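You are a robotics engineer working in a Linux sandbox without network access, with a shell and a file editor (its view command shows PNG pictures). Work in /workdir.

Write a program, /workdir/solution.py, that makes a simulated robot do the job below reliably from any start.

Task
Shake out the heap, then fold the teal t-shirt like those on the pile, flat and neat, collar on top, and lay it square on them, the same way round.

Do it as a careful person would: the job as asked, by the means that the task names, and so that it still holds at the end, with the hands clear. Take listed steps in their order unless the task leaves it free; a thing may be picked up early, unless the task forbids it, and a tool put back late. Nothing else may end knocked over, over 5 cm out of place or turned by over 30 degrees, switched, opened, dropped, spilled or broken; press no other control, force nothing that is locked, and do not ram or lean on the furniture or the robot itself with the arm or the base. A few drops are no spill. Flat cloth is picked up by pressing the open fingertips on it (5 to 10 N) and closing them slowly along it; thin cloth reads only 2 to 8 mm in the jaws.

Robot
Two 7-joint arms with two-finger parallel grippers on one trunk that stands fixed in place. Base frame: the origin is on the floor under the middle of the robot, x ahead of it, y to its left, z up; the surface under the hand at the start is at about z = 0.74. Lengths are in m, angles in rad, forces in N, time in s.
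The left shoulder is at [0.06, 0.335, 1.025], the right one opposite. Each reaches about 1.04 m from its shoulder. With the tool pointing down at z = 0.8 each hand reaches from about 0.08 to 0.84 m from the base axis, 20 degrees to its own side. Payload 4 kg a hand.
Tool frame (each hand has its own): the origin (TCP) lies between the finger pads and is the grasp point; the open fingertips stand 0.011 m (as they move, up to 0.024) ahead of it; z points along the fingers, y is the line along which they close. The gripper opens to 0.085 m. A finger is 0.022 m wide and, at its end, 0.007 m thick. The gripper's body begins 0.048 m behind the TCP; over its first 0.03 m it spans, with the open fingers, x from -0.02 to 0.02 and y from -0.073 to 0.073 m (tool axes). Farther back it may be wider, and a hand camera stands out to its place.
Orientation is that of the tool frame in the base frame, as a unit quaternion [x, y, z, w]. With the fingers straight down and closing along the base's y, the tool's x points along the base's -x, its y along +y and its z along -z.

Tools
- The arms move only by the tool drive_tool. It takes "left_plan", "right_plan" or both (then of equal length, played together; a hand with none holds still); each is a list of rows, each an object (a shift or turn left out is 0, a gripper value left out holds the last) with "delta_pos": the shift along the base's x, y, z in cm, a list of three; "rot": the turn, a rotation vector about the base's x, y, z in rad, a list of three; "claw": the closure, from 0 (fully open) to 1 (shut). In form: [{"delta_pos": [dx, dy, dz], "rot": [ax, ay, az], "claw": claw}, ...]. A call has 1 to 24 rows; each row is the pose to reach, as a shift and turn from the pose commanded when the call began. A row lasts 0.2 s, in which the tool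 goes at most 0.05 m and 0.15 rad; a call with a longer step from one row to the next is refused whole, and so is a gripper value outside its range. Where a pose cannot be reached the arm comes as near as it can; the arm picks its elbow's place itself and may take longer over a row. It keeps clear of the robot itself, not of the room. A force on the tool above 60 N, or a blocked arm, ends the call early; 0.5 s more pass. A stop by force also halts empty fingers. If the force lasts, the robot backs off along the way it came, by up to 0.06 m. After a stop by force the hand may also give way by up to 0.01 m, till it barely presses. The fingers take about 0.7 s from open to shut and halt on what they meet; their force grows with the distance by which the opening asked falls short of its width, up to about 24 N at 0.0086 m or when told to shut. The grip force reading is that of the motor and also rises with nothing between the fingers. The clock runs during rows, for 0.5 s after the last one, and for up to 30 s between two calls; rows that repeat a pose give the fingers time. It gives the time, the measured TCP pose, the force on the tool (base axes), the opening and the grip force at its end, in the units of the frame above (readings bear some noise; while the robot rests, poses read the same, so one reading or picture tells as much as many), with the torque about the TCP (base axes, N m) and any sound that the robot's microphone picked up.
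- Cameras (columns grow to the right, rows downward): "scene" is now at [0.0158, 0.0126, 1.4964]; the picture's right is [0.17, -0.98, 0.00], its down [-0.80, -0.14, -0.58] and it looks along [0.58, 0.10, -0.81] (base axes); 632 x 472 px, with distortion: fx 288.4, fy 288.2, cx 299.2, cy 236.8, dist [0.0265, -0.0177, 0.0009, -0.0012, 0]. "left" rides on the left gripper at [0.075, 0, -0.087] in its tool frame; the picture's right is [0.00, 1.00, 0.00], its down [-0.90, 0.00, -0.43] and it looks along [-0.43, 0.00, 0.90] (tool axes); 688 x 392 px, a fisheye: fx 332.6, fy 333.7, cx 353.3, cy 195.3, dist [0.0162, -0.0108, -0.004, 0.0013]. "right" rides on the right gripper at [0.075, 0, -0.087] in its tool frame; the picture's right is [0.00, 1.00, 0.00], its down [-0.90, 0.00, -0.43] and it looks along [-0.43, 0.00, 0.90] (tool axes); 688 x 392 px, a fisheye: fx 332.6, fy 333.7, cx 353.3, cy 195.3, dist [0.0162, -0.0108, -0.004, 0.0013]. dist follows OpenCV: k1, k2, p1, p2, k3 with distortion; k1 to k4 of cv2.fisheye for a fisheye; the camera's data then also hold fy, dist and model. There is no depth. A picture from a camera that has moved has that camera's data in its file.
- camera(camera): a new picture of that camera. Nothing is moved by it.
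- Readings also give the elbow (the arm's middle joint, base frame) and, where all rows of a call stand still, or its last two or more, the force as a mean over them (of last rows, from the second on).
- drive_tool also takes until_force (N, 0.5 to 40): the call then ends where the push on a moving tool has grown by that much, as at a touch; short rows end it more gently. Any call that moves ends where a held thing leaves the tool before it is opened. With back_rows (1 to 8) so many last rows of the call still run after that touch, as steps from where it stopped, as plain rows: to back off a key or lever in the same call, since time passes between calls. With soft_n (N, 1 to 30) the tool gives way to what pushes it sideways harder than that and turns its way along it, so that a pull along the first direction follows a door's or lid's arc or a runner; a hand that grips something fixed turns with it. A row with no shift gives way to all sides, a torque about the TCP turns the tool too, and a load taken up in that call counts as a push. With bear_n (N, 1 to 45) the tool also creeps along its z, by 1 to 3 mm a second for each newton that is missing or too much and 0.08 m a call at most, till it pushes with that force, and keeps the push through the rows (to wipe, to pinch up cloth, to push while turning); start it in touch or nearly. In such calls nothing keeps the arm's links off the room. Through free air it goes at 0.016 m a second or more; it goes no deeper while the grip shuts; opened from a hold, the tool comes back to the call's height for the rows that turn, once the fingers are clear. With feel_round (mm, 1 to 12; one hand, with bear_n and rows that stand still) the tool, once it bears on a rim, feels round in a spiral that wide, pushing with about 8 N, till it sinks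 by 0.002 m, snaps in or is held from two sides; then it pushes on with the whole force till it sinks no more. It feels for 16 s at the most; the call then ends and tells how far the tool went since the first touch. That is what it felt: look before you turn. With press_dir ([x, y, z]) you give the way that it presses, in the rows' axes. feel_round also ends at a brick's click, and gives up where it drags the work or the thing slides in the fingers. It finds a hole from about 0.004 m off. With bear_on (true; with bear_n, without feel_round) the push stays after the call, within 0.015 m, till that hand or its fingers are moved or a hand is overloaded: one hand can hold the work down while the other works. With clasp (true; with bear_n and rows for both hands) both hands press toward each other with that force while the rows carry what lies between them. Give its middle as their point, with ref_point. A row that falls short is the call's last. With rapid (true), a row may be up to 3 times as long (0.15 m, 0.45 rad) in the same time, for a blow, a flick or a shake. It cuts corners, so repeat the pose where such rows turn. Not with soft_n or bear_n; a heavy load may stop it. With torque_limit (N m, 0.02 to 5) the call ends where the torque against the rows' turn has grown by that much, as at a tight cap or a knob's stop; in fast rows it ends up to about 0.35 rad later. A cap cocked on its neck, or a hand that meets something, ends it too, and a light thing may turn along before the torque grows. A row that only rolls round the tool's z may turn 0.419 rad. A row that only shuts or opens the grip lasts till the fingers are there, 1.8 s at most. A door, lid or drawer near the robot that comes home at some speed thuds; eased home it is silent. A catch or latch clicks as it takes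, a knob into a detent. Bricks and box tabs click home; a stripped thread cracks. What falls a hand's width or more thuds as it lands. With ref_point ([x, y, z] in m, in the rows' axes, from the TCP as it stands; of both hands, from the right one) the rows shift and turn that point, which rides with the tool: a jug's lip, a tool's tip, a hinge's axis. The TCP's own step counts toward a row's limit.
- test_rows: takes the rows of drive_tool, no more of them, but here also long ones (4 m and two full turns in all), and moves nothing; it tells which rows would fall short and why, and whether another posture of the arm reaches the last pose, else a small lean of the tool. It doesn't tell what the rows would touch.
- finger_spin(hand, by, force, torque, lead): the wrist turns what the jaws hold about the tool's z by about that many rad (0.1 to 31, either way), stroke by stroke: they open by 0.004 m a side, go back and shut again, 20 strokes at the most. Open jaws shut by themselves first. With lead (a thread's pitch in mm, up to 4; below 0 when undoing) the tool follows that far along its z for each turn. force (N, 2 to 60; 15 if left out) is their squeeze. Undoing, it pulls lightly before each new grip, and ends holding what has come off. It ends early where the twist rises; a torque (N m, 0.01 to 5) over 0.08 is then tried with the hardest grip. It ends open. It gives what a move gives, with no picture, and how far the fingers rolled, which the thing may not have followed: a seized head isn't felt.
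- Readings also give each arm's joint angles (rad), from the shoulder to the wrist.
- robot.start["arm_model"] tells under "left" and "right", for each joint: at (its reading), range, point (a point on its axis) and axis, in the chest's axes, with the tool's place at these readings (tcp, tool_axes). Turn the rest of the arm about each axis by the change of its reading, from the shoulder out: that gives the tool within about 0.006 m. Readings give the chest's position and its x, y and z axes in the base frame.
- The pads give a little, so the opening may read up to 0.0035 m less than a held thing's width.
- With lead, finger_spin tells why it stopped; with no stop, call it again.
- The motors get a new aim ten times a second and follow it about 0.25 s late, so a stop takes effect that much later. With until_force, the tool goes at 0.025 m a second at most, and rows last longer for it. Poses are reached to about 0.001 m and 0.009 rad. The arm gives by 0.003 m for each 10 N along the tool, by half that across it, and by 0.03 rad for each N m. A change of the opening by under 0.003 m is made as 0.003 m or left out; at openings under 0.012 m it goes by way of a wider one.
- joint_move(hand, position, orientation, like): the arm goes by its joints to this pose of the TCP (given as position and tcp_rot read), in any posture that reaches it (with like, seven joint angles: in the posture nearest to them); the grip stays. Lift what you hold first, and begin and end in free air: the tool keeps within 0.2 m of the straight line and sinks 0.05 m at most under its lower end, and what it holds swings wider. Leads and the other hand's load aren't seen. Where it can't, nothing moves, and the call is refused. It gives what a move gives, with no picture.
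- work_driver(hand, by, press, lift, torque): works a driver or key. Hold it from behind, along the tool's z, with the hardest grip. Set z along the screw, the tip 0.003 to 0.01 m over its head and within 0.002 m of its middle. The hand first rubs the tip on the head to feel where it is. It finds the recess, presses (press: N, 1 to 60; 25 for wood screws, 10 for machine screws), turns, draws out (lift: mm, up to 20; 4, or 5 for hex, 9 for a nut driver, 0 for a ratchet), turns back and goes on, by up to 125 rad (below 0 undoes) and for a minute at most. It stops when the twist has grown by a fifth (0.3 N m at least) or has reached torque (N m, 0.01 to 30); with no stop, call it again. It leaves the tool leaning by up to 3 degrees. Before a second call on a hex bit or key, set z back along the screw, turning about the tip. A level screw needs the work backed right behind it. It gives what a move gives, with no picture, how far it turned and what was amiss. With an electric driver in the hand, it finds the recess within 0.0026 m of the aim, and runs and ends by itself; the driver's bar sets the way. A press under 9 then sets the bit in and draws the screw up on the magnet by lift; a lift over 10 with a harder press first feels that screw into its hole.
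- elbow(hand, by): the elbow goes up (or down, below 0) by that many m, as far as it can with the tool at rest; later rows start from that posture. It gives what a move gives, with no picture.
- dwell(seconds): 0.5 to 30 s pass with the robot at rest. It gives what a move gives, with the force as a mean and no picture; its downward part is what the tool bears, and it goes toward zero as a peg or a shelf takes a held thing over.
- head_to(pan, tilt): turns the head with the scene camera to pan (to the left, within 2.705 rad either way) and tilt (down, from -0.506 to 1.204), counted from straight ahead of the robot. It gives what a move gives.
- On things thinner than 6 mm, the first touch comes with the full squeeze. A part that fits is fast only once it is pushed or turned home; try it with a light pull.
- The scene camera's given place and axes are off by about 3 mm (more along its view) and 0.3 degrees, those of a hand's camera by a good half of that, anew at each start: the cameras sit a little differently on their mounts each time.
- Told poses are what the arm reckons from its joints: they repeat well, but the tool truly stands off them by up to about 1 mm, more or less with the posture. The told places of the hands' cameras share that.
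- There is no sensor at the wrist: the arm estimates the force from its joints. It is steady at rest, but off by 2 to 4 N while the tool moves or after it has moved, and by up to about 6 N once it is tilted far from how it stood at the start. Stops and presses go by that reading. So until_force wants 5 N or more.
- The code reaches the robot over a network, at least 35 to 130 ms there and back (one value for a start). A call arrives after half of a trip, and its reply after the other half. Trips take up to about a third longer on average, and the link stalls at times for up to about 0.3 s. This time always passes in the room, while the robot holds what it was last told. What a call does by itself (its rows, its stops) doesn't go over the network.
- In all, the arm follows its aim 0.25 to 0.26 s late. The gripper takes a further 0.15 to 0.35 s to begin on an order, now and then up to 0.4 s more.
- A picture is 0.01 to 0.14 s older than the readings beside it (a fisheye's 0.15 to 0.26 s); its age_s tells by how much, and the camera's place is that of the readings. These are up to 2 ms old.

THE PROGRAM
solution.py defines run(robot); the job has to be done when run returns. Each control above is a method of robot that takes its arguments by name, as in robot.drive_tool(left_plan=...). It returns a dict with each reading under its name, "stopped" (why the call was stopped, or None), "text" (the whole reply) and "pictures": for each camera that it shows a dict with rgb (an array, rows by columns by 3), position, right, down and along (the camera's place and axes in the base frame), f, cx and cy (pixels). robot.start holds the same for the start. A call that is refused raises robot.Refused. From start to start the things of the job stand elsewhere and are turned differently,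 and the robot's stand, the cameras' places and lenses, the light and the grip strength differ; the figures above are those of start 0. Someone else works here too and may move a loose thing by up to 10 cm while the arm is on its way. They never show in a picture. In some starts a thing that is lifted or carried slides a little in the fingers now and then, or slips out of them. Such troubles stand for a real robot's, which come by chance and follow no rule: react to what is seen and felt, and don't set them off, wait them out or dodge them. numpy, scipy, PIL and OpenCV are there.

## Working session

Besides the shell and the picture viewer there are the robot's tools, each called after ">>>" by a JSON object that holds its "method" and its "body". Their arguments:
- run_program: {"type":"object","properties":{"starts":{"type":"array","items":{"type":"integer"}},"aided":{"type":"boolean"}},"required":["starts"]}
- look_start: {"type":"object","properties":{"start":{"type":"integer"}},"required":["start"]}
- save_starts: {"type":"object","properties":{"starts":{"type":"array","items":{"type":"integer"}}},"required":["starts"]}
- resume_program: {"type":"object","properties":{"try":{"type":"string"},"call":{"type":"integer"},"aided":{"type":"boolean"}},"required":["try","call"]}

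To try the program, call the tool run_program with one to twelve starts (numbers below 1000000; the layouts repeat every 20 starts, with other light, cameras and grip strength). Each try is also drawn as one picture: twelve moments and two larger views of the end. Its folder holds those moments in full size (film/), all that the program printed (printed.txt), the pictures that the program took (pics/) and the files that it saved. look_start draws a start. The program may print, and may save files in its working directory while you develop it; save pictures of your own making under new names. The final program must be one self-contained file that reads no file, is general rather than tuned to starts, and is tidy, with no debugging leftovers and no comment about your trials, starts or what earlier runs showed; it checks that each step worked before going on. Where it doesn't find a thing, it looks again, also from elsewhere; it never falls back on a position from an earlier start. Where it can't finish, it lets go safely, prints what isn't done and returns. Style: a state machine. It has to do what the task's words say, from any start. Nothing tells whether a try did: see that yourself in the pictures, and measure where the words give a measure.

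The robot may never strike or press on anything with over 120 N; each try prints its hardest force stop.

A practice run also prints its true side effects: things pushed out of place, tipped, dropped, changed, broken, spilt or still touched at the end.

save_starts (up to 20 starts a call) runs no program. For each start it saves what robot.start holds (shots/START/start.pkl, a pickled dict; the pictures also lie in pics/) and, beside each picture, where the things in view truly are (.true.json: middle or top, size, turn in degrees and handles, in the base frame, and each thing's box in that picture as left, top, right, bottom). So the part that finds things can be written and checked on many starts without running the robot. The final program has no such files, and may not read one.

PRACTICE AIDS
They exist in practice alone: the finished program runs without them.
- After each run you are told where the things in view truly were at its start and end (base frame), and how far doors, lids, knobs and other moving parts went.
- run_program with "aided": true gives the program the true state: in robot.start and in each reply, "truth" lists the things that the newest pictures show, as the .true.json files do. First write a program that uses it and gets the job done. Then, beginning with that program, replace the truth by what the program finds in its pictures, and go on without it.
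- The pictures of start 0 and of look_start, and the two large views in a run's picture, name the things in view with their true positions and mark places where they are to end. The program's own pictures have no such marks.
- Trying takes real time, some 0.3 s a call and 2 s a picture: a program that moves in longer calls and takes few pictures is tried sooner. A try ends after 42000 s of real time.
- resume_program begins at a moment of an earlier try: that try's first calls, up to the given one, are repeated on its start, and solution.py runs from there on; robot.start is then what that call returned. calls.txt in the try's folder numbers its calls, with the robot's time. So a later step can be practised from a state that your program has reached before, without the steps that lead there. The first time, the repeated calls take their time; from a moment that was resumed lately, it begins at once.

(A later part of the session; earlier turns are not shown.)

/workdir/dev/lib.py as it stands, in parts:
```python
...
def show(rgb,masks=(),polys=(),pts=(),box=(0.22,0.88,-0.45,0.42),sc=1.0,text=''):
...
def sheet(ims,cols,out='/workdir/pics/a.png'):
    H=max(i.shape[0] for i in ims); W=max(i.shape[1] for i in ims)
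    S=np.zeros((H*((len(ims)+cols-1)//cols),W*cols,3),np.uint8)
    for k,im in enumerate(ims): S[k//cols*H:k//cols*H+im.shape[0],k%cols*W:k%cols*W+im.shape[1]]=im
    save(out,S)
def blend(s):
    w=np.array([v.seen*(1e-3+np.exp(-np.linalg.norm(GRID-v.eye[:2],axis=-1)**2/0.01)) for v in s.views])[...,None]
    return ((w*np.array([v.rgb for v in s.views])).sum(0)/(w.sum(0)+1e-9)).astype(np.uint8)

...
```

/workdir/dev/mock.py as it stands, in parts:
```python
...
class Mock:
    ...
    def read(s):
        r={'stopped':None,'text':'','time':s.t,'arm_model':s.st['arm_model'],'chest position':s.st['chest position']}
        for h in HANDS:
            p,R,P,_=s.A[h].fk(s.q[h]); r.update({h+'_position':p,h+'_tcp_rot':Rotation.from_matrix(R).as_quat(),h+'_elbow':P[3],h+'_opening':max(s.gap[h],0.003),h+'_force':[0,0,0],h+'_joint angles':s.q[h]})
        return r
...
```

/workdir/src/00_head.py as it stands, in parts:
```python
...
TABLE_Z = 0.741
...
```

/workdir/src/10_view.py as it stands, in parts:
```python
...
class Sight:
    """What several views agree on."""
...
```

```bash
cd /workdir && cat src/40_cloth.py src/50_job.py
```

```text
# ---------------------------------------------------------------- handling cloth

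HOVER = 0.04
PRESS = 7.0
HANG = 0.39                                   # a height from which the whole shirt hangs free


class Grip(NamedTuple):
    """Where the open fingers are set down, and where they meet."""

    start: Pose
    end: np.ndarray


def turn_across(axis, wanted):
    """The hand's turn, near the wanted one, at which its fingers close along an axis."""
    return wanted + wrap(2 * (bearing(axis) + np.pi / 2 - wanted)) / 2


def edge_grip(point, inward, turn, z=TABLE_Z + 0.005, depth=0.02, margin=0.013):
    """One finger stays on the cloth while the other sweeps the edge against it."""
    start = Pose(point + (depth - margin) / 2 * inward, z, turn_across(inward, turn), gap=depth + margin)
    return Grip(start, point + depth * inward)


def tip_grip(point, outward, turn):
    """The fingers close on a pointed end from both sides."""
    start = Pose(point - 0.014 * outward, TABLE_Z + 0.006, turn_across(outward[::-1] * (1, -1), turn), gap=0.045)
    return Grip(start, start.xy)


class Hold(NamedTuple):
    """Cloth between both hands: their distance, and each one's turn while they face straight ahead."""

    span: float
    turns: dict

    def poses(self, centre, z, facing=0.0, leans=(0.0, 0.0)):
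        """The leans, left and right, are toward the way the hands face."""
        ahead, left = axes(facing)
        return {hand: Pose(centre + SIDE[hand] * self.span / 2 * left, z, turn + facing,
                           leans[HANDS.index(hand)] * ahead) for hand, turn in self.turns.items()}

    def ways(self, *stations):
        return in_turn(*(self.poses(*station) for station in stations))


def in_turn(*poses):
    """Each hand's way through a series of poses of all hands."""
    return {hand: [step[hand] for step in poses] for hand in poses[0]}


def facing_of(poses):
    return wrap(bearing(poses["left"].xy - poses["right"].xy) - np.pi / 2)


class Folder(Arms):
    """The ways in which the hands pick up, shake, lay and fold cloth."""

    def poses(self, hands=HANDS):
        return {hand: self.pose(hand) for hand in hands}

    def hover(self, grips, clear=0.07):
        """Brings the open fingers over their grips; a hand that must pass under the other arm comes in low."""
        above = {hand: grip.start.but(z=grip.start.z + HOVER) for hand, grip in grips.items()}
        aside = {hand: pose.but(z=TABLE_Z + clear) for hand, pose in above.items()}
        if len(grips) == 2:
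            near, far = sorted(grips, key=lambda hand: above[hand].xy[0])
            crossing = 0.22 - SIDE[near] * (above[near].xy[1] - above[far].xy[1])
            aside[near] = aside[near].but(xy=above[near].xy + (0, SIDE[near] * np.clip(crossing, 0, 0.2)))
        self.move(in_turn(aside, above))
        self.raise_elbows(grips)

    def pinch(self, grips):
        """Presses the fingertips on the cloth, closes them along it and checks that they hold it."""
        self.move({hand: [grip.start] for hand, grip in grips.items()}, pace=0.03)
        self.drive([self.poses(grips)] * 3, bear_n=PRESS)
        down = self.poses(grips)
        shut = {hand: pose.but(xy=grips[hand].end, gap=0.0) for hand, pose in down.items()}
        rows = [{hand: pose.toward(shut[hand], share) for hand, pose in down.items()}
                for share in (0.2, 0.4, 0.6, 0.8, 1, 1, 1)]
        if self.drive(rows, bear_n=PRESS):
            self.drive([{hand: self.pose(hand).but(xy=pose.xy, gap=0.0) for hand, pose in shut.items()}] * 3)
        self.holding = set(grips)
        self.move({hand: [pose.but(z=pose.z + 0.008)] for hand, pose in self.poses(grips).items()})

    def release(self, away, gap=0.03):
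        """Opens the fingers and draws them off the cloth's edge, then up."""
        now = self.poses(self.holding)
        self.holding = set()
        self.move({hand: [pose.but(gap=gap), pose.but(gap=gap, xy=pose.xy + 0.012 * away, z=pose.z + 0.02),
                          pose.but(gap=gap, xy=pose.xy + 0.02 * away, z=pose.z + HOVER + 0.01)]
                   for hand, pose in now.items()})

    def part(self):
        """Takes a hand that is under the other arm out to its own side."""
        now = self.poses()
        near, far = sorted(HANDS, key=lambda hand: now[hand].xy[0])
        crossing = 0.22 - SIDE[near] * (now[near].xy[1] - now[far].xy[1])
        if crossing > 0.1:
            out = now[near].xy + (0, SIDE[near] * min(crossing, 0.25))
            self.move({near: [now[near].but(xy=out, lean=np.zeros(2))]})

    def stretch(self, hold, centre, z, most):
        """Parts the hands until the cloth between them is taut."""
        stopped = self.drive(self.rows(hold._replace(span=most).ways((centre, z)), 0.042, 0.13), until_force=6)
        self.check_grips()
        now = self.poses()
        return hold._replace(span=np.linalg.norm(now["left"].xy - now["right"].xy) - (0.035 if stopped else 0.02))

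    def shake(self, hold, centre, z):
        rest = hold.poses(centre, z)
        flicks = [hold.poses(centre + (0.03 * way, 0), z + 0.045 * way) for way in (1, -1) * 4]
        self.move(in_turn(rest))
        self.move(in_turn(*flicks, *[rest] * 4), pace=0.14, rapid=True)

    def trail(self, hold, end, facing, way, height, run, z=TABLE_Z, first=(0, 0), last=(0, 0)):
        """Draws the hanging cloth along a way while lowering it, so that it trails out flat, and lets go."""
        self.move(hold.ways((end - (run - 0.06) * way, z + height - 0.02, facing, first),
                            (end - 0.06 * way, z + 0.04, facing, last), (end, z + 0.008, facing, last)))
        self.release(way)

    def fold_over(self, landings, z, lean):
        """Carries the held edge over in an arc to where it is to land, and lets go."""
        ways = {}
        for hand, start in self.poses(landings).items():
            across = landings[hand] - start.xy
            ways[hand] = [start.but(xy=start.xy + across * (1 - np.cos(angle)) / 2,
                                    z=start.z + (z - start.z) * angle / np.pi
                                    + 0.43 * np.linalg.norm(across) * np.sin(angle),
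                                    lean=-lean * unit(across) * angle / np.pi)
                          for angle in np.linspace(0, np.pi, 9)[1:]]
        self.move(ways, pace=0.035)
        self.release(unit(across), gap=0.022)


# ---------------------------------------------------------------- the job

EYE_Z = TABLE_Z + 0.5
WORK_MIDDLE = np.array([0.48, 0.09])
HANDY = Frame(np.array([0.29, 0.0]), np.radians(20))   # a lie at which the two arms keep out of each other's way


class State(enum.Enum):
    SURVEY = enum.auto()
    EXAMINE = enum.auto()
    SHAKE_OUT = enum.auto()
    LAY_OUT = enum.auto()
    FOLD_SIDE = enum.auto()
    FOLD_HEM = enum.auto()
    STACK = enum.auto()
    CHECK = enum.auto()
    RECOVER = enum.auto()
    DONE = enum.auto()


def folding_place(free):
    """The frame nearest to the handy one in which the flat shirt has room all round."""
    room = ndimage.distance_transform_edt(free) * RES
    rim = np.linspace(PATTERN, np.roll(PATTERN, 1, 0), 8).reshape(-1, 2)
    wanted = np.where(rim[:, 0] < 0.05, 0.028, 0.045)

    def cost(frame):
        cramped = np.maximum(wanted - sample(room, frame.place(rim), 1), 0).max()
        return 4 * cramped + np.linalg.norm(frame.origin - HANDY.origin) + 0.3 * abs(frame.angle - HANDY.angle)

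    shifts = np.arange(-0.06, 0.061, 0.01)
    return min((Frame(HANDY.origin + shift, HANDY.angle + turn) for shift in itertools.product(shifts, shifts)
                for turn in (-0.1, -0.05, 0, 0.05, 0.1)), key=cost)


class Job:
    def __init__(self, robot):
        self.arms = Folder(robot)
        self.pile = self.place = None
        self.sight = self.mask = self.lie = self.frame = None
        self.shaken = False
        self.folded = {}

    # ------------------------------------------------------------ looking

    def look_over(self, x, y):
        self.arms.part()
        return self.arms.look_from({hand: np.array([x, y + 0.13 * SIDE[hand], EYE_Z]) for hand in HANDS})

    def see_shirt(self, pictures, z=TABLE_Z + 0.004):
        """Finds the shirt in the pictures and tells whether all of it is in view."""
        self.sight = Sight(pictures, z)
        parts = blobs(self.sight.cloth & ~grow(self.pile.footprint(), 0.016), 0.008)
        self.mask = ndimage.binary_fill_holes(parts[0]) if parts else None
        return bool(parts) and not (grow(self.mask, 0.006) & ~self.sight.seen).any()

    def find_shirt(self, z=TABLE_Z + 0.004):
        pictures = []
        for x, y in ((0.45, 0.08), (0.65, 0.06), (0.38, 0.2)):
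            pictures += self.look_over(x, y)
            if self.see_shirt(pictures, z):
                return
        if self.mask is None:
            raise Trouble("the shirt is nowhere to be seen")

    def look_at_pile(self, middle):
        return self.arms.look_from({"right": np.r_[middle - (0.02, 0), TABLE_Z + 0.38]})

    def unmoved(self, hand):
        """Whether the shirt near this hand still lies as it was last seen."""
        view = View(self.arms.picture(hand), TABLE_Z + 0.004)
        return True

    def grasp(self, grips, clear=0.07):
        self.arms.hover(grips, clear)
        self.arms.pinch(grips)

    # ------------------------------------------------------------ states

    def survey(self):
        """Finds the pile, the heap and a place to fold."""
        self.arms.go_home()
        pictures = self.look_over(0.44, 0.03) + self.look_over(0.66, 0.0)
        piles = folded_shirts(Sight(pictures, TABLE_Z + 0.035), TABLE_Z + 0.035)
        if not piles:
            raise Trouble("the pile is nowhere to be seen")
        close = self.look_at_pile(piles[0].middle())
        top = print_height(pictures + close, piles[0].middle(), piles[0].top)
        self.pile = folded_shirts(Sight(close, top), top)[0]
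        self.see_shirt(pictures)
        bare = morph(self.sight.anywhere("bare"), cv2.MORPH_OPEN, 0.01)
        self.place = folding_place((bare | grow(self.mask, 0.02)) & ~self.pile.footprint())
        return State.SHAKE_OUT

    def examine(self):
        """Looks how the shirt lies and picks the next step."""
        self.find_shirt()
        self.folded = {}
        self.lie = recognise(self.mask)
        if not self.shaken or self.lie.match < 0.85:
            return State.SHAKE_OUT
        self.frame = align(self.mask, PATTERN, self.place.angle)
        if self.ready_to_fold():
            return State.FOLD_SIDE
        if all(self.lie.depth(corner) < 0.005 for corner in HEM_CORNERS):
            return State.LAY_OUT
        return State.SHAKE_OUT

    def ready_to_fold(self):
        frame = self.frame
        in_place = (np.linalg.norm(frame.origin - self.place.origin) < 0.04
                    and abs(wrap(frame.angle - self.place.angle)) < 0.15)
        if frame.match < 0.88 or not in_place or area(self.sight.anywhere("orange") & self.mask) > 0.0003:
            return False
        length = edge(self.mask, frame, (1, 0), -0.1, 0.1) + edge(self.mask, frame, (-1, 0), -0.06, 0.06)
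        return length > 0.355

    def shake_out(self):
        """Lifts the shirt by two far ends, pulls it taut, shakes it and trails it onto the table."""
        tips = [tip[:2] for tip in flat_tips(self.sight, self.mask)]
        pairs = [(left, right) for left, right in itertools.permutations(tips, 2)
                 if np.linalg.norm(left[0] - right[0]) > 0.13 and left[0][1] >= right[0][1]]
        if not pairs:
            raise Trouble("the heap shows no two ends to take it by")
        pair = dict(zip(HANDS, max(pairs, key=lambda pair: np.linalg.norm(pair[0][0] - pair[1][0]))))
        self.grasp({hand: tip_grip(*tip, 0.9 * SIDE[hand]) for hand, tip in pair.items()}, clear=0.15)
        now = self.arms.poses()
        hold = Hold(np.linalg.norm(now["left"].xy - now["right"].xy), {hand: SIDE[hand] * np.pi / 2 for hand in HANDS})
        top = TABLE_Z + HANG
        self.arms.move(in_turn({hand: pose.but(z=pose.z + 0.05) for hand, pose in now.items()},
                               hold.poses(WORK_MIDDLE, top)))
        hold = self.arms.stretch(hold, WORK_MIDDLE, top, most=0.49)
        self.arms.shake(hold, WORK_MIDDLE, top)
        self.shaken = True
        self.trail_sideways(hold)
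        return State.EXAMINE

    def trail_sideways(self, hold):
        """Lays the shirt down across the robot's front, where either hand can take either end of it."""
        end, way = np.array([max(0.28 + hold.span / 2, 0.46), 0.24]), np.array([0.0, 1.0])
        start = end - 0.40 * way
        self.arms.move(hold.ways(*((start + (WORK_MIDDLE - start) * (1 - share), TABLE_Z + HANG - 0.03 * share,
                                    -share * np.pi / 2) for share in np.linspace(0, 1, 5)[1:])))
        self.arms.trail(hold, end, -np.pi / 2, way, HANG - 0.03, 0.40, last=(0, -0.45))

    def lay_out(self):
        """Takes the hem by its corners and lays the shirt out face down, collar toward the robot."""
        ends = []
        for corner in HEM_CORNERS:
            down, out = (self.lie.direction(corner, way) for way in ((1, 0), (0, np.sign(corner[1]))))
            point = snap(self.mask, self.lie.place(corner), down + out)
            if point is None:
                raise Trouble("a corner of the hem is hidden")
            ends.append((point, down, out))
        if face_up(self.sight, self.mask, self.lie):
            ends.reverse()
        right_way = abs(wrap(bearing(ends[0][0] - ends[1][0]) - np.pi / 2)) < np.radians(110)
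        if not right_way:
            ends.reverse()
        facing = wrap(bearing(ends[0][0] - ends[1][0]) - np.pi / 2)
        grips, turns = {}, {}
        for hand, (point, down, out) in zip(HANDS, ends):
            grips[hand] = edge_grip(point - 0.009 * out, -down, 0.5 * SIDE[hand] if abs(facing) < 0.7 else 0.0)
            turns[hand] = SIDE[hand] * np.sign(heading(grips[hand].start.turn) @ out) * np.pi / 2
        self.grasp(grips)
        hold, top = Hold(0.27, turns), TABLE_Z + HANG
        now = self.arms.poses()
        middle = (now["left"].xy + now["right"].xy) / 2
        goal = self.place.angle if right_way else 0.0
        self.arms.move(hold.ways((middle, TABLE_Z + 0.08, facing), (middle, TABLE_Z + 0.18, (facing + goal) / 2),
                                 (WORK_MIDDLE, top, goal)))
        if not right_way:
            self.trail_sideways(hold)
            return State.EXAMINE
        way, end = heading(goal), self.place.place((LENGTH - 0.016, 0))
        run = (end[0] - 0.205) / way[0]
        self.arms.move(hold.ways((end - (run - 0.1) * way, top, goal, (-0.15, -0.15)),
                                 (end - run * way, top, goal, (-0.25, -0.25))))
        self.arms.move(hold.ways((end - run * way, TABLE_Z + 0.34, goal, (-0.25, -0.25))))
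        self.arms.trail(hold, end, goal, way, 0.34, run, first=(-0.2, -0.2))
        return State.EXAMINE

    def fold_side(self):
        """Folds one side in, by its sleeve and its corner of the hem."""
        side = -1 if self.folded else 1
        frame, half = self.frame, self.pile.width / 2 + 0.004
        down, out = axes(frame.angle) * [[1], [side]]
        hem = edge(self.mask, frame, (1, 0), *sorted((0.09 * side, 0.13 * side)))
        corner = frame.place((hem - 0.012, side * edge(self.mask, frame, (0, side), hem - 0.035, hem - 0.01)))
        sleeve = snap(self.mask, frame.place((0.1, 0.2 * side)), out, 0.06)
        grips = {"left": edge_grip(corner, -out, 0.0), "right": edge_grip(sleeve - 0.003 * out, -out, 0.0)}
        self.grasp(grips)
        self.arms.fold_over({hand: frame.place(frame.local(grip.end) * (1, -1) + (0, side * (2 * half + 0.002)))
                             for hand, grip in grips.items()}, TABLE_Z + 0.014, lean=0.3)
        self.folded[side] = half
        self.find_shirt(TABLE_Z + 0.006)
        self.frame = align(self.mask, folded_shape(self.folded.get(1, 1), self.folded.get(-1, 1)), frame.angle)
        if self.frame.match < 0.88:
            raise Trouble("a side didn't fold as it should")
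        return State.FOLD_HEM if len(self.folded) == 2 else State.FOLD_SIDE

    def fold_hem(self):
        """Folds the hem up to the shoulders."""
        frame, length = self.frame, self.pile.length + 0.006
        hem = edge(self.mask, frame, (1, 0), -0.07, 0.07)
        grips = {hand: edge_grip(frame.place((hem, 0.068 * SIDE[hand])), -heading(frame.angle),
                                 SIDE[hand] * np.pi / 2, z=TABLE_Z + 0.012) for hand in HANDS}
        self.grasp(grips)
        self.arms.fold_over({hand: frame.place(frame.local(grip.end) * (-1, 1) + (2 * length + 0.004, 0))
                             for hand, grip in grips.items()}, TABLE_Z + 0.022, lean=0.0)
        self.find_shirt(TABLE_Z + 0.012)
        self.frame = align(self.mask, folded_shape(self.folded[1], self.folded[-1], length), frame.angle)
        if self.frame.match < 0.85:
            raise Trouble("the hem didn't fold as it should")
        return State.STACK

    def stack(self):
        return State.DONE

    def run(self, state=State.SURVEY):
        while state is not State.DONE:
            state = getattr(self, state.name.lower())()


def run(robot):
    Job(robot).run()
```

```bash
cd /workdir && cat dev/tail.py dev/x1.py dev/lib.py dev/top.py dev/sheet.py dev/mock.py; cat dev/piles.json
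```

```text
# ================================================================ development tail
import os, re, time, pickle, traceback
np.set_printoptions(precision=3, suppress=True, linewidth=220)
T0 = time.time()
def log(*a):
    with open('log.txt', 'a') as f: print(*a, file=f)
def startno():
    return int(re.search(r'start(\d+)', os.getcwd()).group(1))
class Spy:
    def __init__(s, robot): s.r = robot; s.start = robot.start; s.Refused = robot.Refused; s.n = 0; s.tr = None
    def __getattr__(s, name):
        def call(**kw):
            rep = getattr(s.r, name)(**kw)
            if name != 'camera':
                s.n += 1
                who = [f.name for f in traceback.extract_stack() if f.name not in ('call', 'drive', 'move', '<module>')][-1]
                log('#%d %s/%s t=%.1f' % (s.n, who, name[:5], rep['time']), *['%s p%s F%s o%.4f g%.0f ey%.2f j7 %.1f' % (h[0].upper(), np.array(rep[h+'_position']), np.round(rep[h+'_force']), rep[h+'_opening'], rep[h+'_gripper_force'], rep[h+'_elbow'][1], rep[h+'_joint angles'][6]) for h in HANDS], 'real %.0f' % (time.time() - T0))
                if rep['stopped']: log('   !! stopped', rep['stopped'][:150])
                for l in rep['text'].split('\n'):
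                    if any(k in l for k in ('short', 'leant', 'sound', 'heard', 'posture')): log('   !!', l[:200])
            for t in rep.get('truth', []) or []:
                if isinstance(t, dict) and t['name'].startswith('teal'):
                    line = '    truth %s neck %s top %s open %s' % (t['own_corners'], t['neck'], t['top_z'], t['lies_open'])
                    if line != s.tr: log(line); s.tr = line
            return rep
        return call
def snapshot(job, tag):
    if job.sight is None: return
    job.count = getattr(job, 'count', 0) + 1
    keep = {k: getattr(job, k) for k in ('pile', 'place', 'frame', 'shaken', 'folded')}
    log('== %s' % tag, keep, 'lie', None if job.lie is None else (job.lie.values, round(job.lie.match, 3)))
    pickle.dump({'pictures': job.sight.pictures, 'mask': job.mask, 'frame': None if job.frame is None else tuple(job.frame), 'lie': None if job.lie is None else job.lie.values, 'tag': tag,
                 'pile': (tuple(job.pile.frame), *job.pile[1:]), 'place': tuple(job.place)}, open('s%02d.pkl' % job.count, 'wb'))
def traced(name):
    inner = getattr(Job, name)
    def outer(self):
        try:
            return inner(self)
        except Trouble as e:
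            log('TROUBLE in', name, e); raise
        finally:
            snapshot(self, 'after ' + name)
    setattr(Job, name, outer)
def trace():
    for st in State:
        if hasattr(Job, st.name.lower()): traced(st.name.lower())
def watch(*names):
    for name in names:
        def wrap_(inner):
            def outer(self, *a, **k):
                out = inner(self, *a, **k); self.robot.camera(camera='scene'); return out
            return outer
        setattr(Folder, name, wrap_(getattr(Folder, name)))
def stack(self):
    n = startno(); variant = {5: 'V1', 6: 'V1', 10: 'V2', 19: 'V2', 0: 'V4', 15: 'V4'}[n]; log('variant', variant)
    fr, pile, arms = self.frame, self.pile, self.arms
    d = heading(fr.angle); facing = wrap(pile.frame.angle - np.pi); way = heading(facing)
    L = edge(self.mask, fr, (1, 0), -0.05, 0.05); c0 = -edge(self.mask, fr, (-1, 0), -0.06, 0.06)
    log('package', c0, L, edge(self.mask, fr, (0, 1), 0.05, 0.15), edge(self.mask, fr, (0, -1), 0.05, 0.15))
    if variant == 'V1':
        grips = {h: edge_grip(fr.place((0.008, 0.062 * SIDE[h])), d, SIDE[h] * np.pi / 2, z=TABLE_Z + 0.02, depth=0.032) for h in HANDS}
        hold = Hold(0.124, {h: SIDE[h] * np.pi / 2 for h in HANDS})
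    elif variant == 'V2':
        grips = {'right': edge_grip(fr.place((0.01, 0)), d, np.pi / 2, z=TABLE_Z + 0.02, depth=0.032)}
        hold = Hold(0.0, {'right': np.pi / 2})
        arms.move({'left': [arms.pose('left').but(xy=np.array([0.42, 0.3]))]})
    else:
        grips = {h: edge_grip(fr.place((L, 0.062 * SIDE[h])), -d, SIDE[h] * np.pi / 2, z=TABLE_Z + 0.02, depth=0.025) for h in HANDS}
        hold = Hold(0.124, {h: SIDE[h] * np.pi / 2 for h in HANDS})
    self.grasp(grips, 0.09); arms.picture('right')
    if variant != 'V4':
        arms.move(hold.ways((fr.place((0.06, 0)), TABLE_Z + 0.10, fr.angle), (fr.place((0.14, 0)), TABLE_Z + 0.25, fr.angle))); arms.robot.camera(camera='scene')
        end = pile.frame.place((0.035, 0)); run_ = pile.length
        arms.move(hold.ways((end - run_ * way, TABLE_Z + 0.25, facing), (end - run_ * way, pile.top + 0.16, facing))); arms.robot.camera(camera='scene')
        arms.trail(hold, end, facing, way, 0.15, run_, z=pile.top + 0.008)
    else:
        arms.move(hold.ways((fr.place((0.14, 0)), TABLE_Z + 0.10, fr.angle), (fr.place((0.10, 0)), TABLE_Z + 0.26, fr.angle))); arms.robot.camera(camera='scene')
        end = pile.frame.place((pile.length - 0.02, 0)); run_ = pile.length + 0.01
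        arms.move(hold.ways((pile.middle(), TABLE_Z + 0.26, facing), (end + run_ * way, TABLE_Z + 0.26, facing), (end + run_ * way, pile.top + 0.16, facing))); arms.robot.camera(camera='scene')
        arms.trail(hold, end, facing, -way, 0.15, run_, z=pile.top + 0.008)
    if variant != 'V2':
        arms.move({'left': [Pose(np.array([0.5, 0.1]), 1.0, 0.0, gap=OPEN)]})
    self.sight = Sight(self.look_at_pile(pile.middle()), pile.top + 0.02)
    arms.look_from({'right': np.r_[pile.middle() + (-0.12, 0.12), TABLE_Z + 0.3]})
    return State.DONE
Job.stack = stack
def run(robot):
    trace(); watch('stretch', 'shake')
    job = Job(Spy(robot)); state = State.SURVEY
    try:
        for _ in range(12):
            state = getattr(job, state.name.lower())()
            if state is State.DONE: break
    except Exception:
        log(traceback.format_exc())
import sys,glob; sys.path.insert(0,'/workdir/dev')
from geo import load_pic,save
for _f in sorted(glob.glob('/workdir/src/[0-7]*.py')): exec(compile(open(_f).read(),_f,'exec'))
np.set_printoptions(precision=3,suppress=True,linewidth=180)
def show(rgb,masks=(),polys=(),pts=(),box=(0.22,0.88,-0.45,0.42),sc=1.0,text=''):
    im=cv2.resize(rgb,None,fx=2,fy=2,interpolation=cv2.INTER_CUBIC)
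    cols=[(255,0,0),(0,0,255),(255,0,255),(255,255,0),(0,0,0),(255,255,255)]
    px=lambda P:np.round((np.asarray(P)-ORIGIN)[...,::-1]/RES*2+0.5).astype(np.int32)
    for k,m in enumerate(masks):
        c,_=cv2.findContours(cv2.resize(m.astype(np.uint8),None,fx=2,fy=2,interpolation=cv2.INTER_NEAREST),cv2.RETR_LIST,cv2.CHAIN_APPROX_NONE); cv2.drawContours(im,c,-1,cols[k%6],1)
    for k,p in enumerate(polys):
        if len(p): cv2.polylines(im,[px(p)],True,cols[(k+len(masks))%6],1)
    for p in pts: cv2.circle(im,tuple(int(v) for v in px(p)),4,(255,0,0),-1)
    a=px([box[0],box[2]]); b=px([box[1],box[3]])
    im=np.ascontiguousarray(im[a[1]:b[1],a[0]:b[0]][::-1,::-1])
    if sc!=1: im=cv2.resize(im,None,fx=sc,fy=sc,interpolation=cv2.INTER_AREA if sc<1 else cv2.INTER_CUBIC)
    for k,t in enumerate(text.split('\n')): cv2.putText(im,t,(3,13+14*k),0,0.42,(255,255,255),3); cv2.putText(im,t,(3,13+14*k),0,0.42,(0,0,0),1)
    return im
def sheet(ims,cols,out='/workdir/pics/a.png'):
    H=max(i.shape[0] for i in ims); W=max(i.shape[1] for i in ims)
    S=np.zeros((H*((len(ims)+cols-1)//cols),W*cols,3),np.uint8)
    for k,im in enumerate(ims): S[k//cols*H:k//cols*H+im.shape[0],k%cols*W:k%cols*W+im.shape[1]]=im
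    save(out,S)
def blend(s):
    w=np.array([v.seen*(1e-3+np.exp(-np.linalg.norm(GRID-v.eye[:2],axis=-1)**2/0.01)) for v in s.views])[...,None]
    return ((w*np.array([v.rgb for v in s.views])).sum(0)/(w.sum(0)+1e-9)).astype(np.uint8)

_lp=load_pic
def load_pic(f):
    p=_lp(f)
    if p['model']=='fisheye' and 'tool_rot' not in p:
        C=np.array([p['right'],p['down'],p['along']]).T; T=np.array([[0,1,0],[-0.9018,0,-0.4321],[-0.4321,0,0.9018]]).T
        R=Rotation.from_matrix(C@T.T); p['tool_rot']=R.as_quat(); p['tool_position']=p['position']-R.apply([0.075,0,-0.087])
    return p
import sys; sys.path.insert(0,'/workdir/dev')
from geo import *
# top.py out cols res files
out,cols,res=sys.argv[1],int(sys.argv[2]),float(sys.argv[3]); ims=[]
box=dict(x0=0.24,x1=0.84,y0=-0.22,y1=0.38)
for f in sys.argv[4:]:
    z=0.745; b=box
    if ':' in f:
        f,c=f.split(':'); c=[float(v) for v in c.split(',')]; b=dict(x0=c[0],x1=c[1],y0=c[2],y1=c[3]); z=c[4] if len(c)>4 else z
    im=grid(ortho(load_pic(f),z=z,res=res,**b),b['x1'],b['y1'],res)
    cv2.putText(im,'/'.join(f.split('/')[1::2])[:-4],(3,im.shape[0]-5),0,0.45,(255,0,0),1); ims.append(im)
H=max(i.shape[0] for i in ims); W=max(i.shape[1] for i in ims)
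S=np.zeros((H*((len(ims)+cols-1)//cols),W*cols,3),np.uint8)
for k,im in enumerate(ims): S[k//cols*H:k//cols*H+im.shape[0],k%cols*W:k%cols*W+im.shape[1]]=im
save(out,S)
import sys,cv2,numpy as np
# sheet.py out cols scale files...
out,cols,sc=sys.argv[1],int(sys.argv[2]),float(sys.argv[3]); fs=sys.argv[4:]
ims=[]
for f in fs:
    crop=None
    if ':' in f: f,c=f.split(':'); crop=[int(v) for v in c.split(',')]
    im=cv2.imread(f)
    if crop: im=im[crop[1]:crop[3],crop[0]:crop[2]]
    im=cv2.resize(im,None,fx=sc,fy=sc,interpolation=cv2.INTER_CUBIC if sc>1 else cv2.INTER_AREA)
    cv2.putText(im,'/'.join(f.split('/')[1::2])[:-4] if f.count('/')>2 else f.split('/',1)[-1][:-4],(3,14),0,0.45,(0,0,255),1); ims.append(im)
H=max(i.shape[0] for i in ims); W=max(i.shape[1] for i in ims)
S=np.zeros((H*((len(ims)+cols-1)//cols),W*cols,3),np.uint8)
for k,im in enumerate(ims): S[k//cols*H:k//cols*H+im.shape[0],k%cols*W:k%cols*W+im.shape[1]]=im
cv2.imwrite(out,S)
import sys,pickle; sys.path.insert(0,'/workdir/dev')
exec(open('/workdir/dev/lib.py').read())
from kin import Arm
def segdist(a,b,c,d):
    t=np.linspace(0,1,14)[:,None]
    return np.linalg.norm((a+t*(b-a))[:,None]-(c+t*(d-c))[None],axis=2).min()
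class Mock:
    class Refused(Exception): pass
    def __init__(s,start=0):
        s.st=pickle.load(open(f'/workdir/shots/{start}/start.pkl','rb')); s.A={h:Arm(s.st,h) for h in HANDS}
        s.q={h:np.array(s.st[h+'_joint angles']) for h in HANDS}; s.gap={h:0.085 for h in HANDS}; s.t=0; s.reset(); s.start=s.read()
    def reset(s): s.clear=9; s.ey=9; s.short=0; s.lean=0; s.j7=0; s.j6=0; s.lyy=-9; s.at=None
    def report(s,tag=''):
        print('%-14s clear %.3f right elbow y %.3f left %.3f short %.3f lean %.2f j6 %.2f j7 %.2f t %.0f'%(tag,s.clear,s.ey,s.lyy,s.short,s.lean,s.j6,s.j7,s.t), s.at if s.clear<0.035 else ''); s.reset()
    def read(s):
        r={'stopped':None,'text':'','time':s.t,'arm_model':s.st['arm_model'],'chest position':s.st['chest position']}
        for h in HANDS:
            p,R,P,_=s.A[h].fk(s.q[h]); r.update({h+'_position':p,h+'_tcp_rot':Rotation.from_matrix(R).as_quat(),h+'_elbow':P[3],h+'_opening':max(s.gap[h],0.003),h+'_force':[0,0,0],h+'_joint angles':s.q[h]})
        return r
    def caps(s,h):
        t,R,P,_=s.A[h].fk(s.q[h]); cam=t+R@[0.07,0,-0.11]; w=s.gap[h]/2+0.02
        return [(P[1],P[3],0.055),(P[3],P[5],0.05),(P[5],t+R@[0,0,-0.09],0.048),(cam+R@[0,0.03,0],cam-R@[0,0.03,0],0.03),(t+R@[0,0,-0.09],t+R@[0,0,0.02],0.02),(t+R@[0,w,-0.06],t+R@[0,-w,-0.06],0.015)],P,R,t
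    def watch(s):
        a,Pl,Rl,tl=s.caps('left'); b,Pr,Rr,tr=s.caps('right')
        c=min((segdist(p,q,u,v)-r-k,i,j) for i,(p,q,r) in enumerate(a) for j,(u,v,k) in enumerate(b))
        if c[0]<s.clear: s.clear=c[0]; s.at=(c[1:],tl.round(2),tr.round(2))
        s.ey=min(s.ey,Pr[3][1],Pr[5][1],b[3][0][1]+0.02,b[3][1][1]+0.02); s.lyy=max(s.lyy,Pl[3][1])
        s.lean=max(s.lean,np.arccos(min(1,-Rl[2,2])),np.arccos(min(1,-Rr[2,2]))); s.j7=max(s.j7,*[abs(s.q[h][6]) for h in HANDS]); s.j6=max(s.j6,*[abs(s.q[h][5]) for h in HANDS])
    def drive_tool(s,left_plan=None,right_plan=None,rapid=False,**kw):
        plans={h:p for h,p in (('left',left_plan),('right',right_plan)) if p}; base={h:s.A[h].fk(s.q[h])[:2] for h in plans}
        n=len(next(iter(plans.values()))); assert 1<=n<=24; last={h:(np.zeros(3),Rotation.identity()) for h in plans}; k=3 if rapid else 1
        for i in range(n):
            for h,p in plans.items():
                d=np.array(p[i]['delta_pos'])/100; R=Rotation.from_rotvec(p[i]['rot'])
                if np.linalg.norm(d-last[h][0])>0.05*k or (R*last[h][1].inv()).magnitude()>0.15*k: raise s.Refused('step too long')
                last[h]=(d,R); s.gap[h]=0.085*(1-p[i]['claw'])
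                s.q[h],e=s.A[h].ik(s.q[h],base[h][0]+d,R.as_matrix()@base[h][1],it=25); s.short=max(s.short,e)
            s.watch()
        s.t+=0.2*n+0.5
        return s.read()
    def joint_move(s,hand,position,orientation,like):
        s.q[hand],e=s.A[hand].ik(like,np.array(position),Rotation.from_quat(orientation).as_matrix()); s.t+=8; return s.read()
    def elbow(s,hand,by):
        p,R,P,_=s.A[hand].fk(s.q[hand]); u=unit(P[5]-P[1]); e=P[3]-P[1]; a=e@u; r=e-a*u; up=unit(np.array([0,0,1.])-u[2]*u); sw=np.arctan2(np.cross(up,r)@u,up@r)
        for k in np.linspace(sw,np.clip(sw,-0.17,0.17),5):
            y=(P[1]+a*u+Rotation.from_rotvec(u*k).apply(up)*np.linalg.norm(r))[1]; s.q[hand],_=s.A[hand].ik(s.q[hand],p,R,y)
        s.t+=1.4; return s.read()
    def camera(s,camera): return {'pictures':{camera:{}}}
{"0": [0.616, -0.29, -0.08726646259971647], "1": [0.739, -0.301, 0.10471975511965978], "2": [0.736, -0.221, 0.12217304763960307], "3": [0.709, -0.304, 0.2617993877991494], "5": [0.608, -0.243, 0.13962634015954636], "6": [0.668, -0.225, 0.4886921905584123], "9": [0.68, -0.242, -0.29670597283903605], "10": [0.608, -0.286, 0.3839724354387525], "11": [0.671, -0.222, -0.2617993877991494], "12": [0.605, -0.268, -0.4886921905584123], "13": [0.699, -0.262, 0.03490658503988659], "14": [0.687, -0.296, -0.3490658503988659], "15": [0.675, -0.258, 0.3665191429188092], "16": [0.642, -0.279, 0.5410520681182421], "17": [0.694, -0.325, -0.13962634015954636], "18": [0.625, -0.271, -0.5235987755982988], "19": [0.598, -0.277, 0.5235987755982988]}
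```

```bash
cd /workdir && for s in 19 10; do echo "=== $s"; cut -c1-230 runs/007_start$s/log.txt | tail -32; done; ls runs/007_start0 runs/007_start0/pics runs/007_start0/film
```

```text
=== 19
#19 look_from/drive t=65.6 L p[0.419 0.21  1.13 ] F[-1.  1.  2.] o0.0852 g0 ey0.36 j7 -0.5 R p[ 0.42  -0.05   1.131] F[-0. -1. -0.] o0.0852 g0 ey-0.29 j7 -1.0 real 867
== after examine {'pile': Pile(frame=Frame(origin=array([ 0.68 , -0.231]), angle=np.float64(-2.6308937268171966), match=np.float64(0.9544378698224852)), width=0.16838932685711847, length=0.18735407819555355, top=np.float64(0.77804
#20 hover/drive t=70.6 L p[0.597 0.043 0.81 ] F[-1.  0.  1.] o0.0324 g0 ey0.18 j7 -0.6 R p[0.344 0.028 0.81 ] F[ 1. -0. -0.] o0.0324 g0 ey-0.12 j7 -0.7 real 873
#21 pinch/drive t=72.3 L p[0.596 0.044 0.77 ] F[-2.  1.  1.] o0.0327 g0 ey0.18 j7 -0.6 R p[0.343 0.029 0.77 ] F[ 0.  0. -1.] o0.0324 g0 ey-0.10 j7 -0.7 real 893
    truth [[0.609, 0.035, 0.742], [0.341, 0.021, 0.743], [0.229, 0.263, 0.749], [0.651, 0.241, 0.741]] neck [0.443, 0.182, 0.747] top 0.768 open 0.69
#22 pinch/drive t=73.5 L p[0.597 0.043 0.766] F[-1.  0.  3.] o0.0324 g0 ey0.18 j7 -0.6 R p[0.344 0.03  0.765] F[-1.  1.  6.] o0.0336 g1 ey-0.10 j7 -0.7 real 916
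    truth [[0.609, 0.035, 0.743], [0.339, 0.02, 0.742], [0.229, 0.263, 0.749], [0.651, 0.241, 0.741]] neck [0.443, 0.182, 0.747] top 0.768 open 0.69
#23 pinch/drive t=76.0 L p[0.595 0.059 0.766] F[-1. -1.  6.] o0.0069 g2 ey0.19 j7 -0.6 R p[0.342 0.043 0.766] F[-1. -2.  7.] o0.0036 g21 ey-0.10 j7 -0.7 real 981
    truth [[0.603, 0.059, 0.744], [0.338, 0.041, 0.746], [0.229, 0.263, 0.749], [0.652, 0.24, 0.741]] neck [0.443, 0.182, 0.747] top 0.767 open 0.67
#24 pinch/drive t=76.8 L p[0.595 0.061 0.771] F[-1.  0.  1.] o0.0069 g2 ey0.19 j7 -0.6 R p[0.341 0.043 0.77 ] F[-0. -0. -1.] o0.0036 g20 ey-0.10 j7 -0.7 real 1001
    truth [[0.603, 0.06, 0.75], [0.337, 0.041, 0.75], [0.229, 0.263, 0.748], [0.652, 0.24, 0.741]] neck [0.443, 0.182, 0.746] top 0.767 open 0.67
#25 lay_out/drive t=81.0 L p[0.433 0.217 1.155] F[-0.  2.  0.] o0.0000 g11 ey0.29 j7 -2.1 R p[ 0.526 -0.037  1.155] F[-3.  0. -0.] o0.0033 g21 ey-0.22 j7 1.3 real 1095
    truth [[0.46, 0.028, 0.895], [0.528, -0.04, 1.135], [0.614, -0.048, 0.852], [0.512, 0.102, 0.753]] neck [0.467, -0.083, 0.767] top 1.145 open 0.15
TROUBLE in lay_out the cloth isn't in the fingers
== after lay_out {'pile': Pile(frame=Frame(origin=array([ 0.68 , -0.231]), angle=np.float64(-2.6308937268171966), match=np.float64(0.9544378698224852)), width=0.16838932685711847, length=0.18735407819555355, top=np.float64(0.77804
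Traceback (most recent call last):
  File "solution.py", line 1086, in run
    state = getattr(job, state.name.lower())()
  File "solution.py", line 1032, in outer
    return inner(self)
  File "solution.py", line 936, in lay_out
    self.arms.move(hold.ways((middle, TABLE_Z + 0.08, facing), (middle, TABLE_Z + 0.18, (facing + goal) / 2),
    ~~~~~~~~~~~~~~^^^^^^^^^^^^^^^^^^^^^^^^^^^^^^^^^^^^^^^^^^^^^^^^^^^^^^^^^^^^^^^^^^^^^^^^^^^^^^^^^^^^^^^^^^^
  File "solution.py", line 592, in move
    self.check_grips()
    ~~~~~~~~~~~~~~~~^^
  File "solution.py", line 584, in check_grips
    raise Trouble("the cloth isn't in the fingers")
<run_path>.Trouble: the cloth isn't in the fingers

=== 10
variant V2
package 0.011179050707319352 0.19679175792400758 0.09449316538573442 0.09516538663543335
#56 stack/drive t=153.1 L p[0.409 0.3   1.13 ] F[ 1. -1. -0.] o0.0850 g0 ey0.43 j7 -0.5 R p[ 0.42  -0.05   1.129] F[1. 2. 2.] o0.0846 g0 ey-0.29 j7 -1.0 real 1693
#57 hover/drive t=157.2 L p[0.409 0.3   1.13 ] F[ 0. -0.  2.] o0.0850 g0 ey0.43 j7 -0.5 R p[ 0.317 -0.006  0.825] F[0. 2. 1.] o0.0449 g0 ey-0.19 j7 0.8 real 1695
#58 raise_elbows/elbow t=158.5 L p[0.409 0.3   1.13 ] F[ 0. -0.  2.] o0.0850 g0 ey0.43 j7 -0.5 R p[ 0.317 -0.006  0.825] F[1. 2. 1.] o0.0449 g0 ey-0.17 j7 1.0 real 1696
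#59 pinch/drive t=159.5 L p[0.409 0.3   1.13 ] F[ 0. -0.  1.] o0.0850 g0 ey0.43 j7 -0.5 R p[ 0.318 -0.004  0.785] F[1. 0. 2.] o0.0449 g0 ey-0.14 j7 1.0 real 1697
#60 pinch/drive t=160.7 L p[0.409 0.3   1.13 ] F[ 0. -0.  2.] o0.0850 g0 ey0.43 j7 -0.5 R p[ 0.318 -0.004  0.78 ] F[1. 0. 2.] o0.0449 g0 ey-0.14 j7 1.0 real 1698
#61 pinch/drive t=162.7 L p[0.409 0.3   1.13 ] F[ 0. -0.  1.] o0.0850 g0 ey0.43 j7 -0.5 R p[0.338 0.003 0.776] F[ 0. -2.  0.] o0.0000 g27 ey-0.14 j7 1.1 real 1707
#62 pinch/drive t=163.5 L p[0.409 0.3   1.13 ] F[ 0. -0.  1.] o0.0850 g0 ey0.43 j7 -0.5 R p[0.338 0.003 0.784] F[ 0.  0. -0.] o0.0000 g26 ey-0.14 j7 1.1 real 1709
TROUBLE in stack the cloth isn't in the fingers
== after stack {'pile': Pile(frame=Frame(origin=array([ 0.699, -0.252]), angle=np.float64(-2.7577827823912164), match=np.float64(0.9455064194008559)), width=0.17353868094189537, length=0.1891803228823237, top=np.float64(0.77606898
Traceback (most recent call last):
  File "solution.py", line 1086, in run
    state = getattr(job, state.name.lower())()
  File "solution.py", line 1032, in outer
    return inner(self)
  File "solution.py", line 1064, in stack
    self.grasp(grips, 0.09); arms.picture('right')
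    ~~~~~~~~~~^^^^^^^^^^^^^
  File "solution.py", line 842, in grasp
    self.arms.pinch(grips)
    ~~~~~~~~~~~~~~~^^^^^^^
  File "solution.py", line 715, in pinch
    self.move({hand: [pose.but(z=pose.z + 0.008)] for hand, pose in self.poses(grips).items()})
    ~~~~~~~~~^^^^^^^^^^^^^^^^^^^^^^^^^^^^^^^^^^^^^^^^^^^^^^^^^^^^^^^^^^^^^^^^^^^^^^^^^^^^^^^^^^
  File "solution.py", line 592, in move
    self.check_grips()
    ~~~~~~~~~~~~~~~~^^
  File "solution.py", line 584, in check_grips
    raise Trouble("the cloth isn't in the fingers")
<run_path>.Trouble: the cloth isn't in the fingers

runs/007_start0:
calls.txt
film
film.png
log.txt
pics
printed.txt
s01.pkl
s02.pkl
s03.pkl
s04.pkl
s05.pkl
s06.pkl
s07.pkl
s08.pkl
s09.pkl
solution.py

runs/007_start0/film:
00_0s.png
01_18s.png
02_36s.png
03_45s.png
04_61s.png
05_75s.png
06_99s.png
07_117s.png
08_140s.png
09_158s.png
10_172s.png
11_184s.png

runs/007_start0/pics:
000_left.json
000_left.png
000_right.json
000_right.png
000_scene.json
000_scene.png
006_left.json
006_left.png
007_right.json
007_right.png
009_left.json
009_left.png
010_right.json
010_right.png
013_right.json
013_right.png
024_scene.json
024_scene.png
028_scene.json
028_scene.png
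036_left.json
036_left.png
037_right.json
037_right.png
052_left.json
052_left.png
053_right.json
053_right.png
064_left.json
064_left.png
065_right.json
065_right.png
078_left.json
078_left.png
079_right.json
079_right.png
090_left.json
090_left.png
091_right.json
091_right.png
099_right.json
099_right.png
102_scene.json
102_scene.png
104_scene.json
104_scene.png
110_right.json
110_right.png
112_right.json
112_right.png
```

View /workdir/runs/007_start0/film.png

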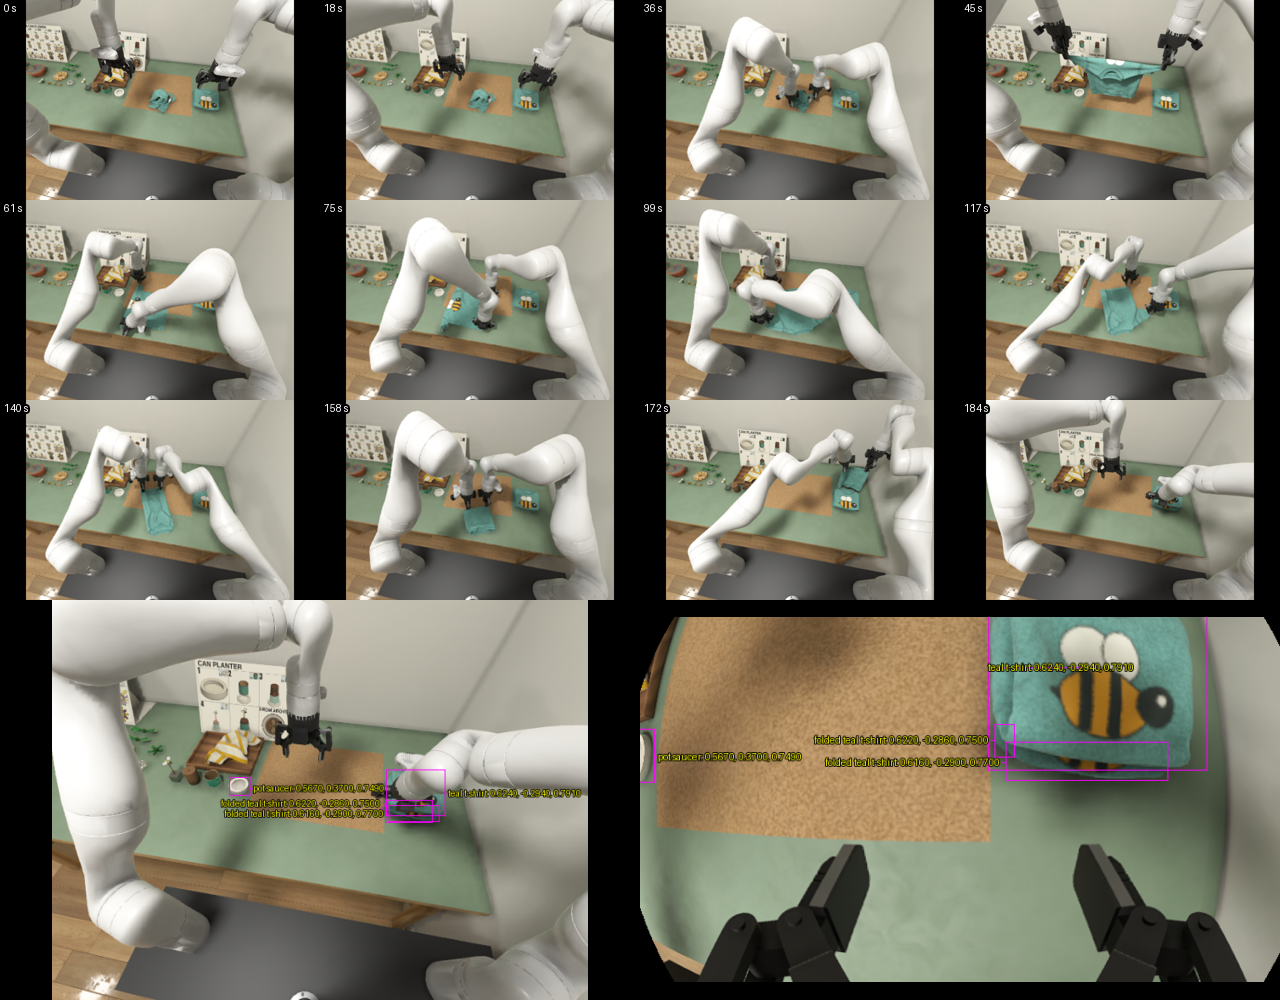

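```bash
cd /workdir && cat > /tmp/v1.py <<'EOF'
import sys,pickle
exec(open('/workdir/dev/lib.py').read())
ims=[]
for st in sys.argv[1:]:
    for f in sorted(glob.glob(f'/workdir/runs/{st}/s*.pkl')):
        s=pickle.load(open(f,'rb'))
        if not any(k in s['tag'] for k in ('examine','fold_')): continue
        sg=Sight(s['pictures'],TABLE_Z+0.006)
        ims.append(show(blend(sg),[],box=(0.24,0.74,-0.2,0.34),sc=0.58,text=st+' '+s['tag']))
sheet(ims,5)
EOF
python3 /tmp/v1.py 007_start0 007_start15 007_start5 007_start6 && echo ok
```

```text
ok
```

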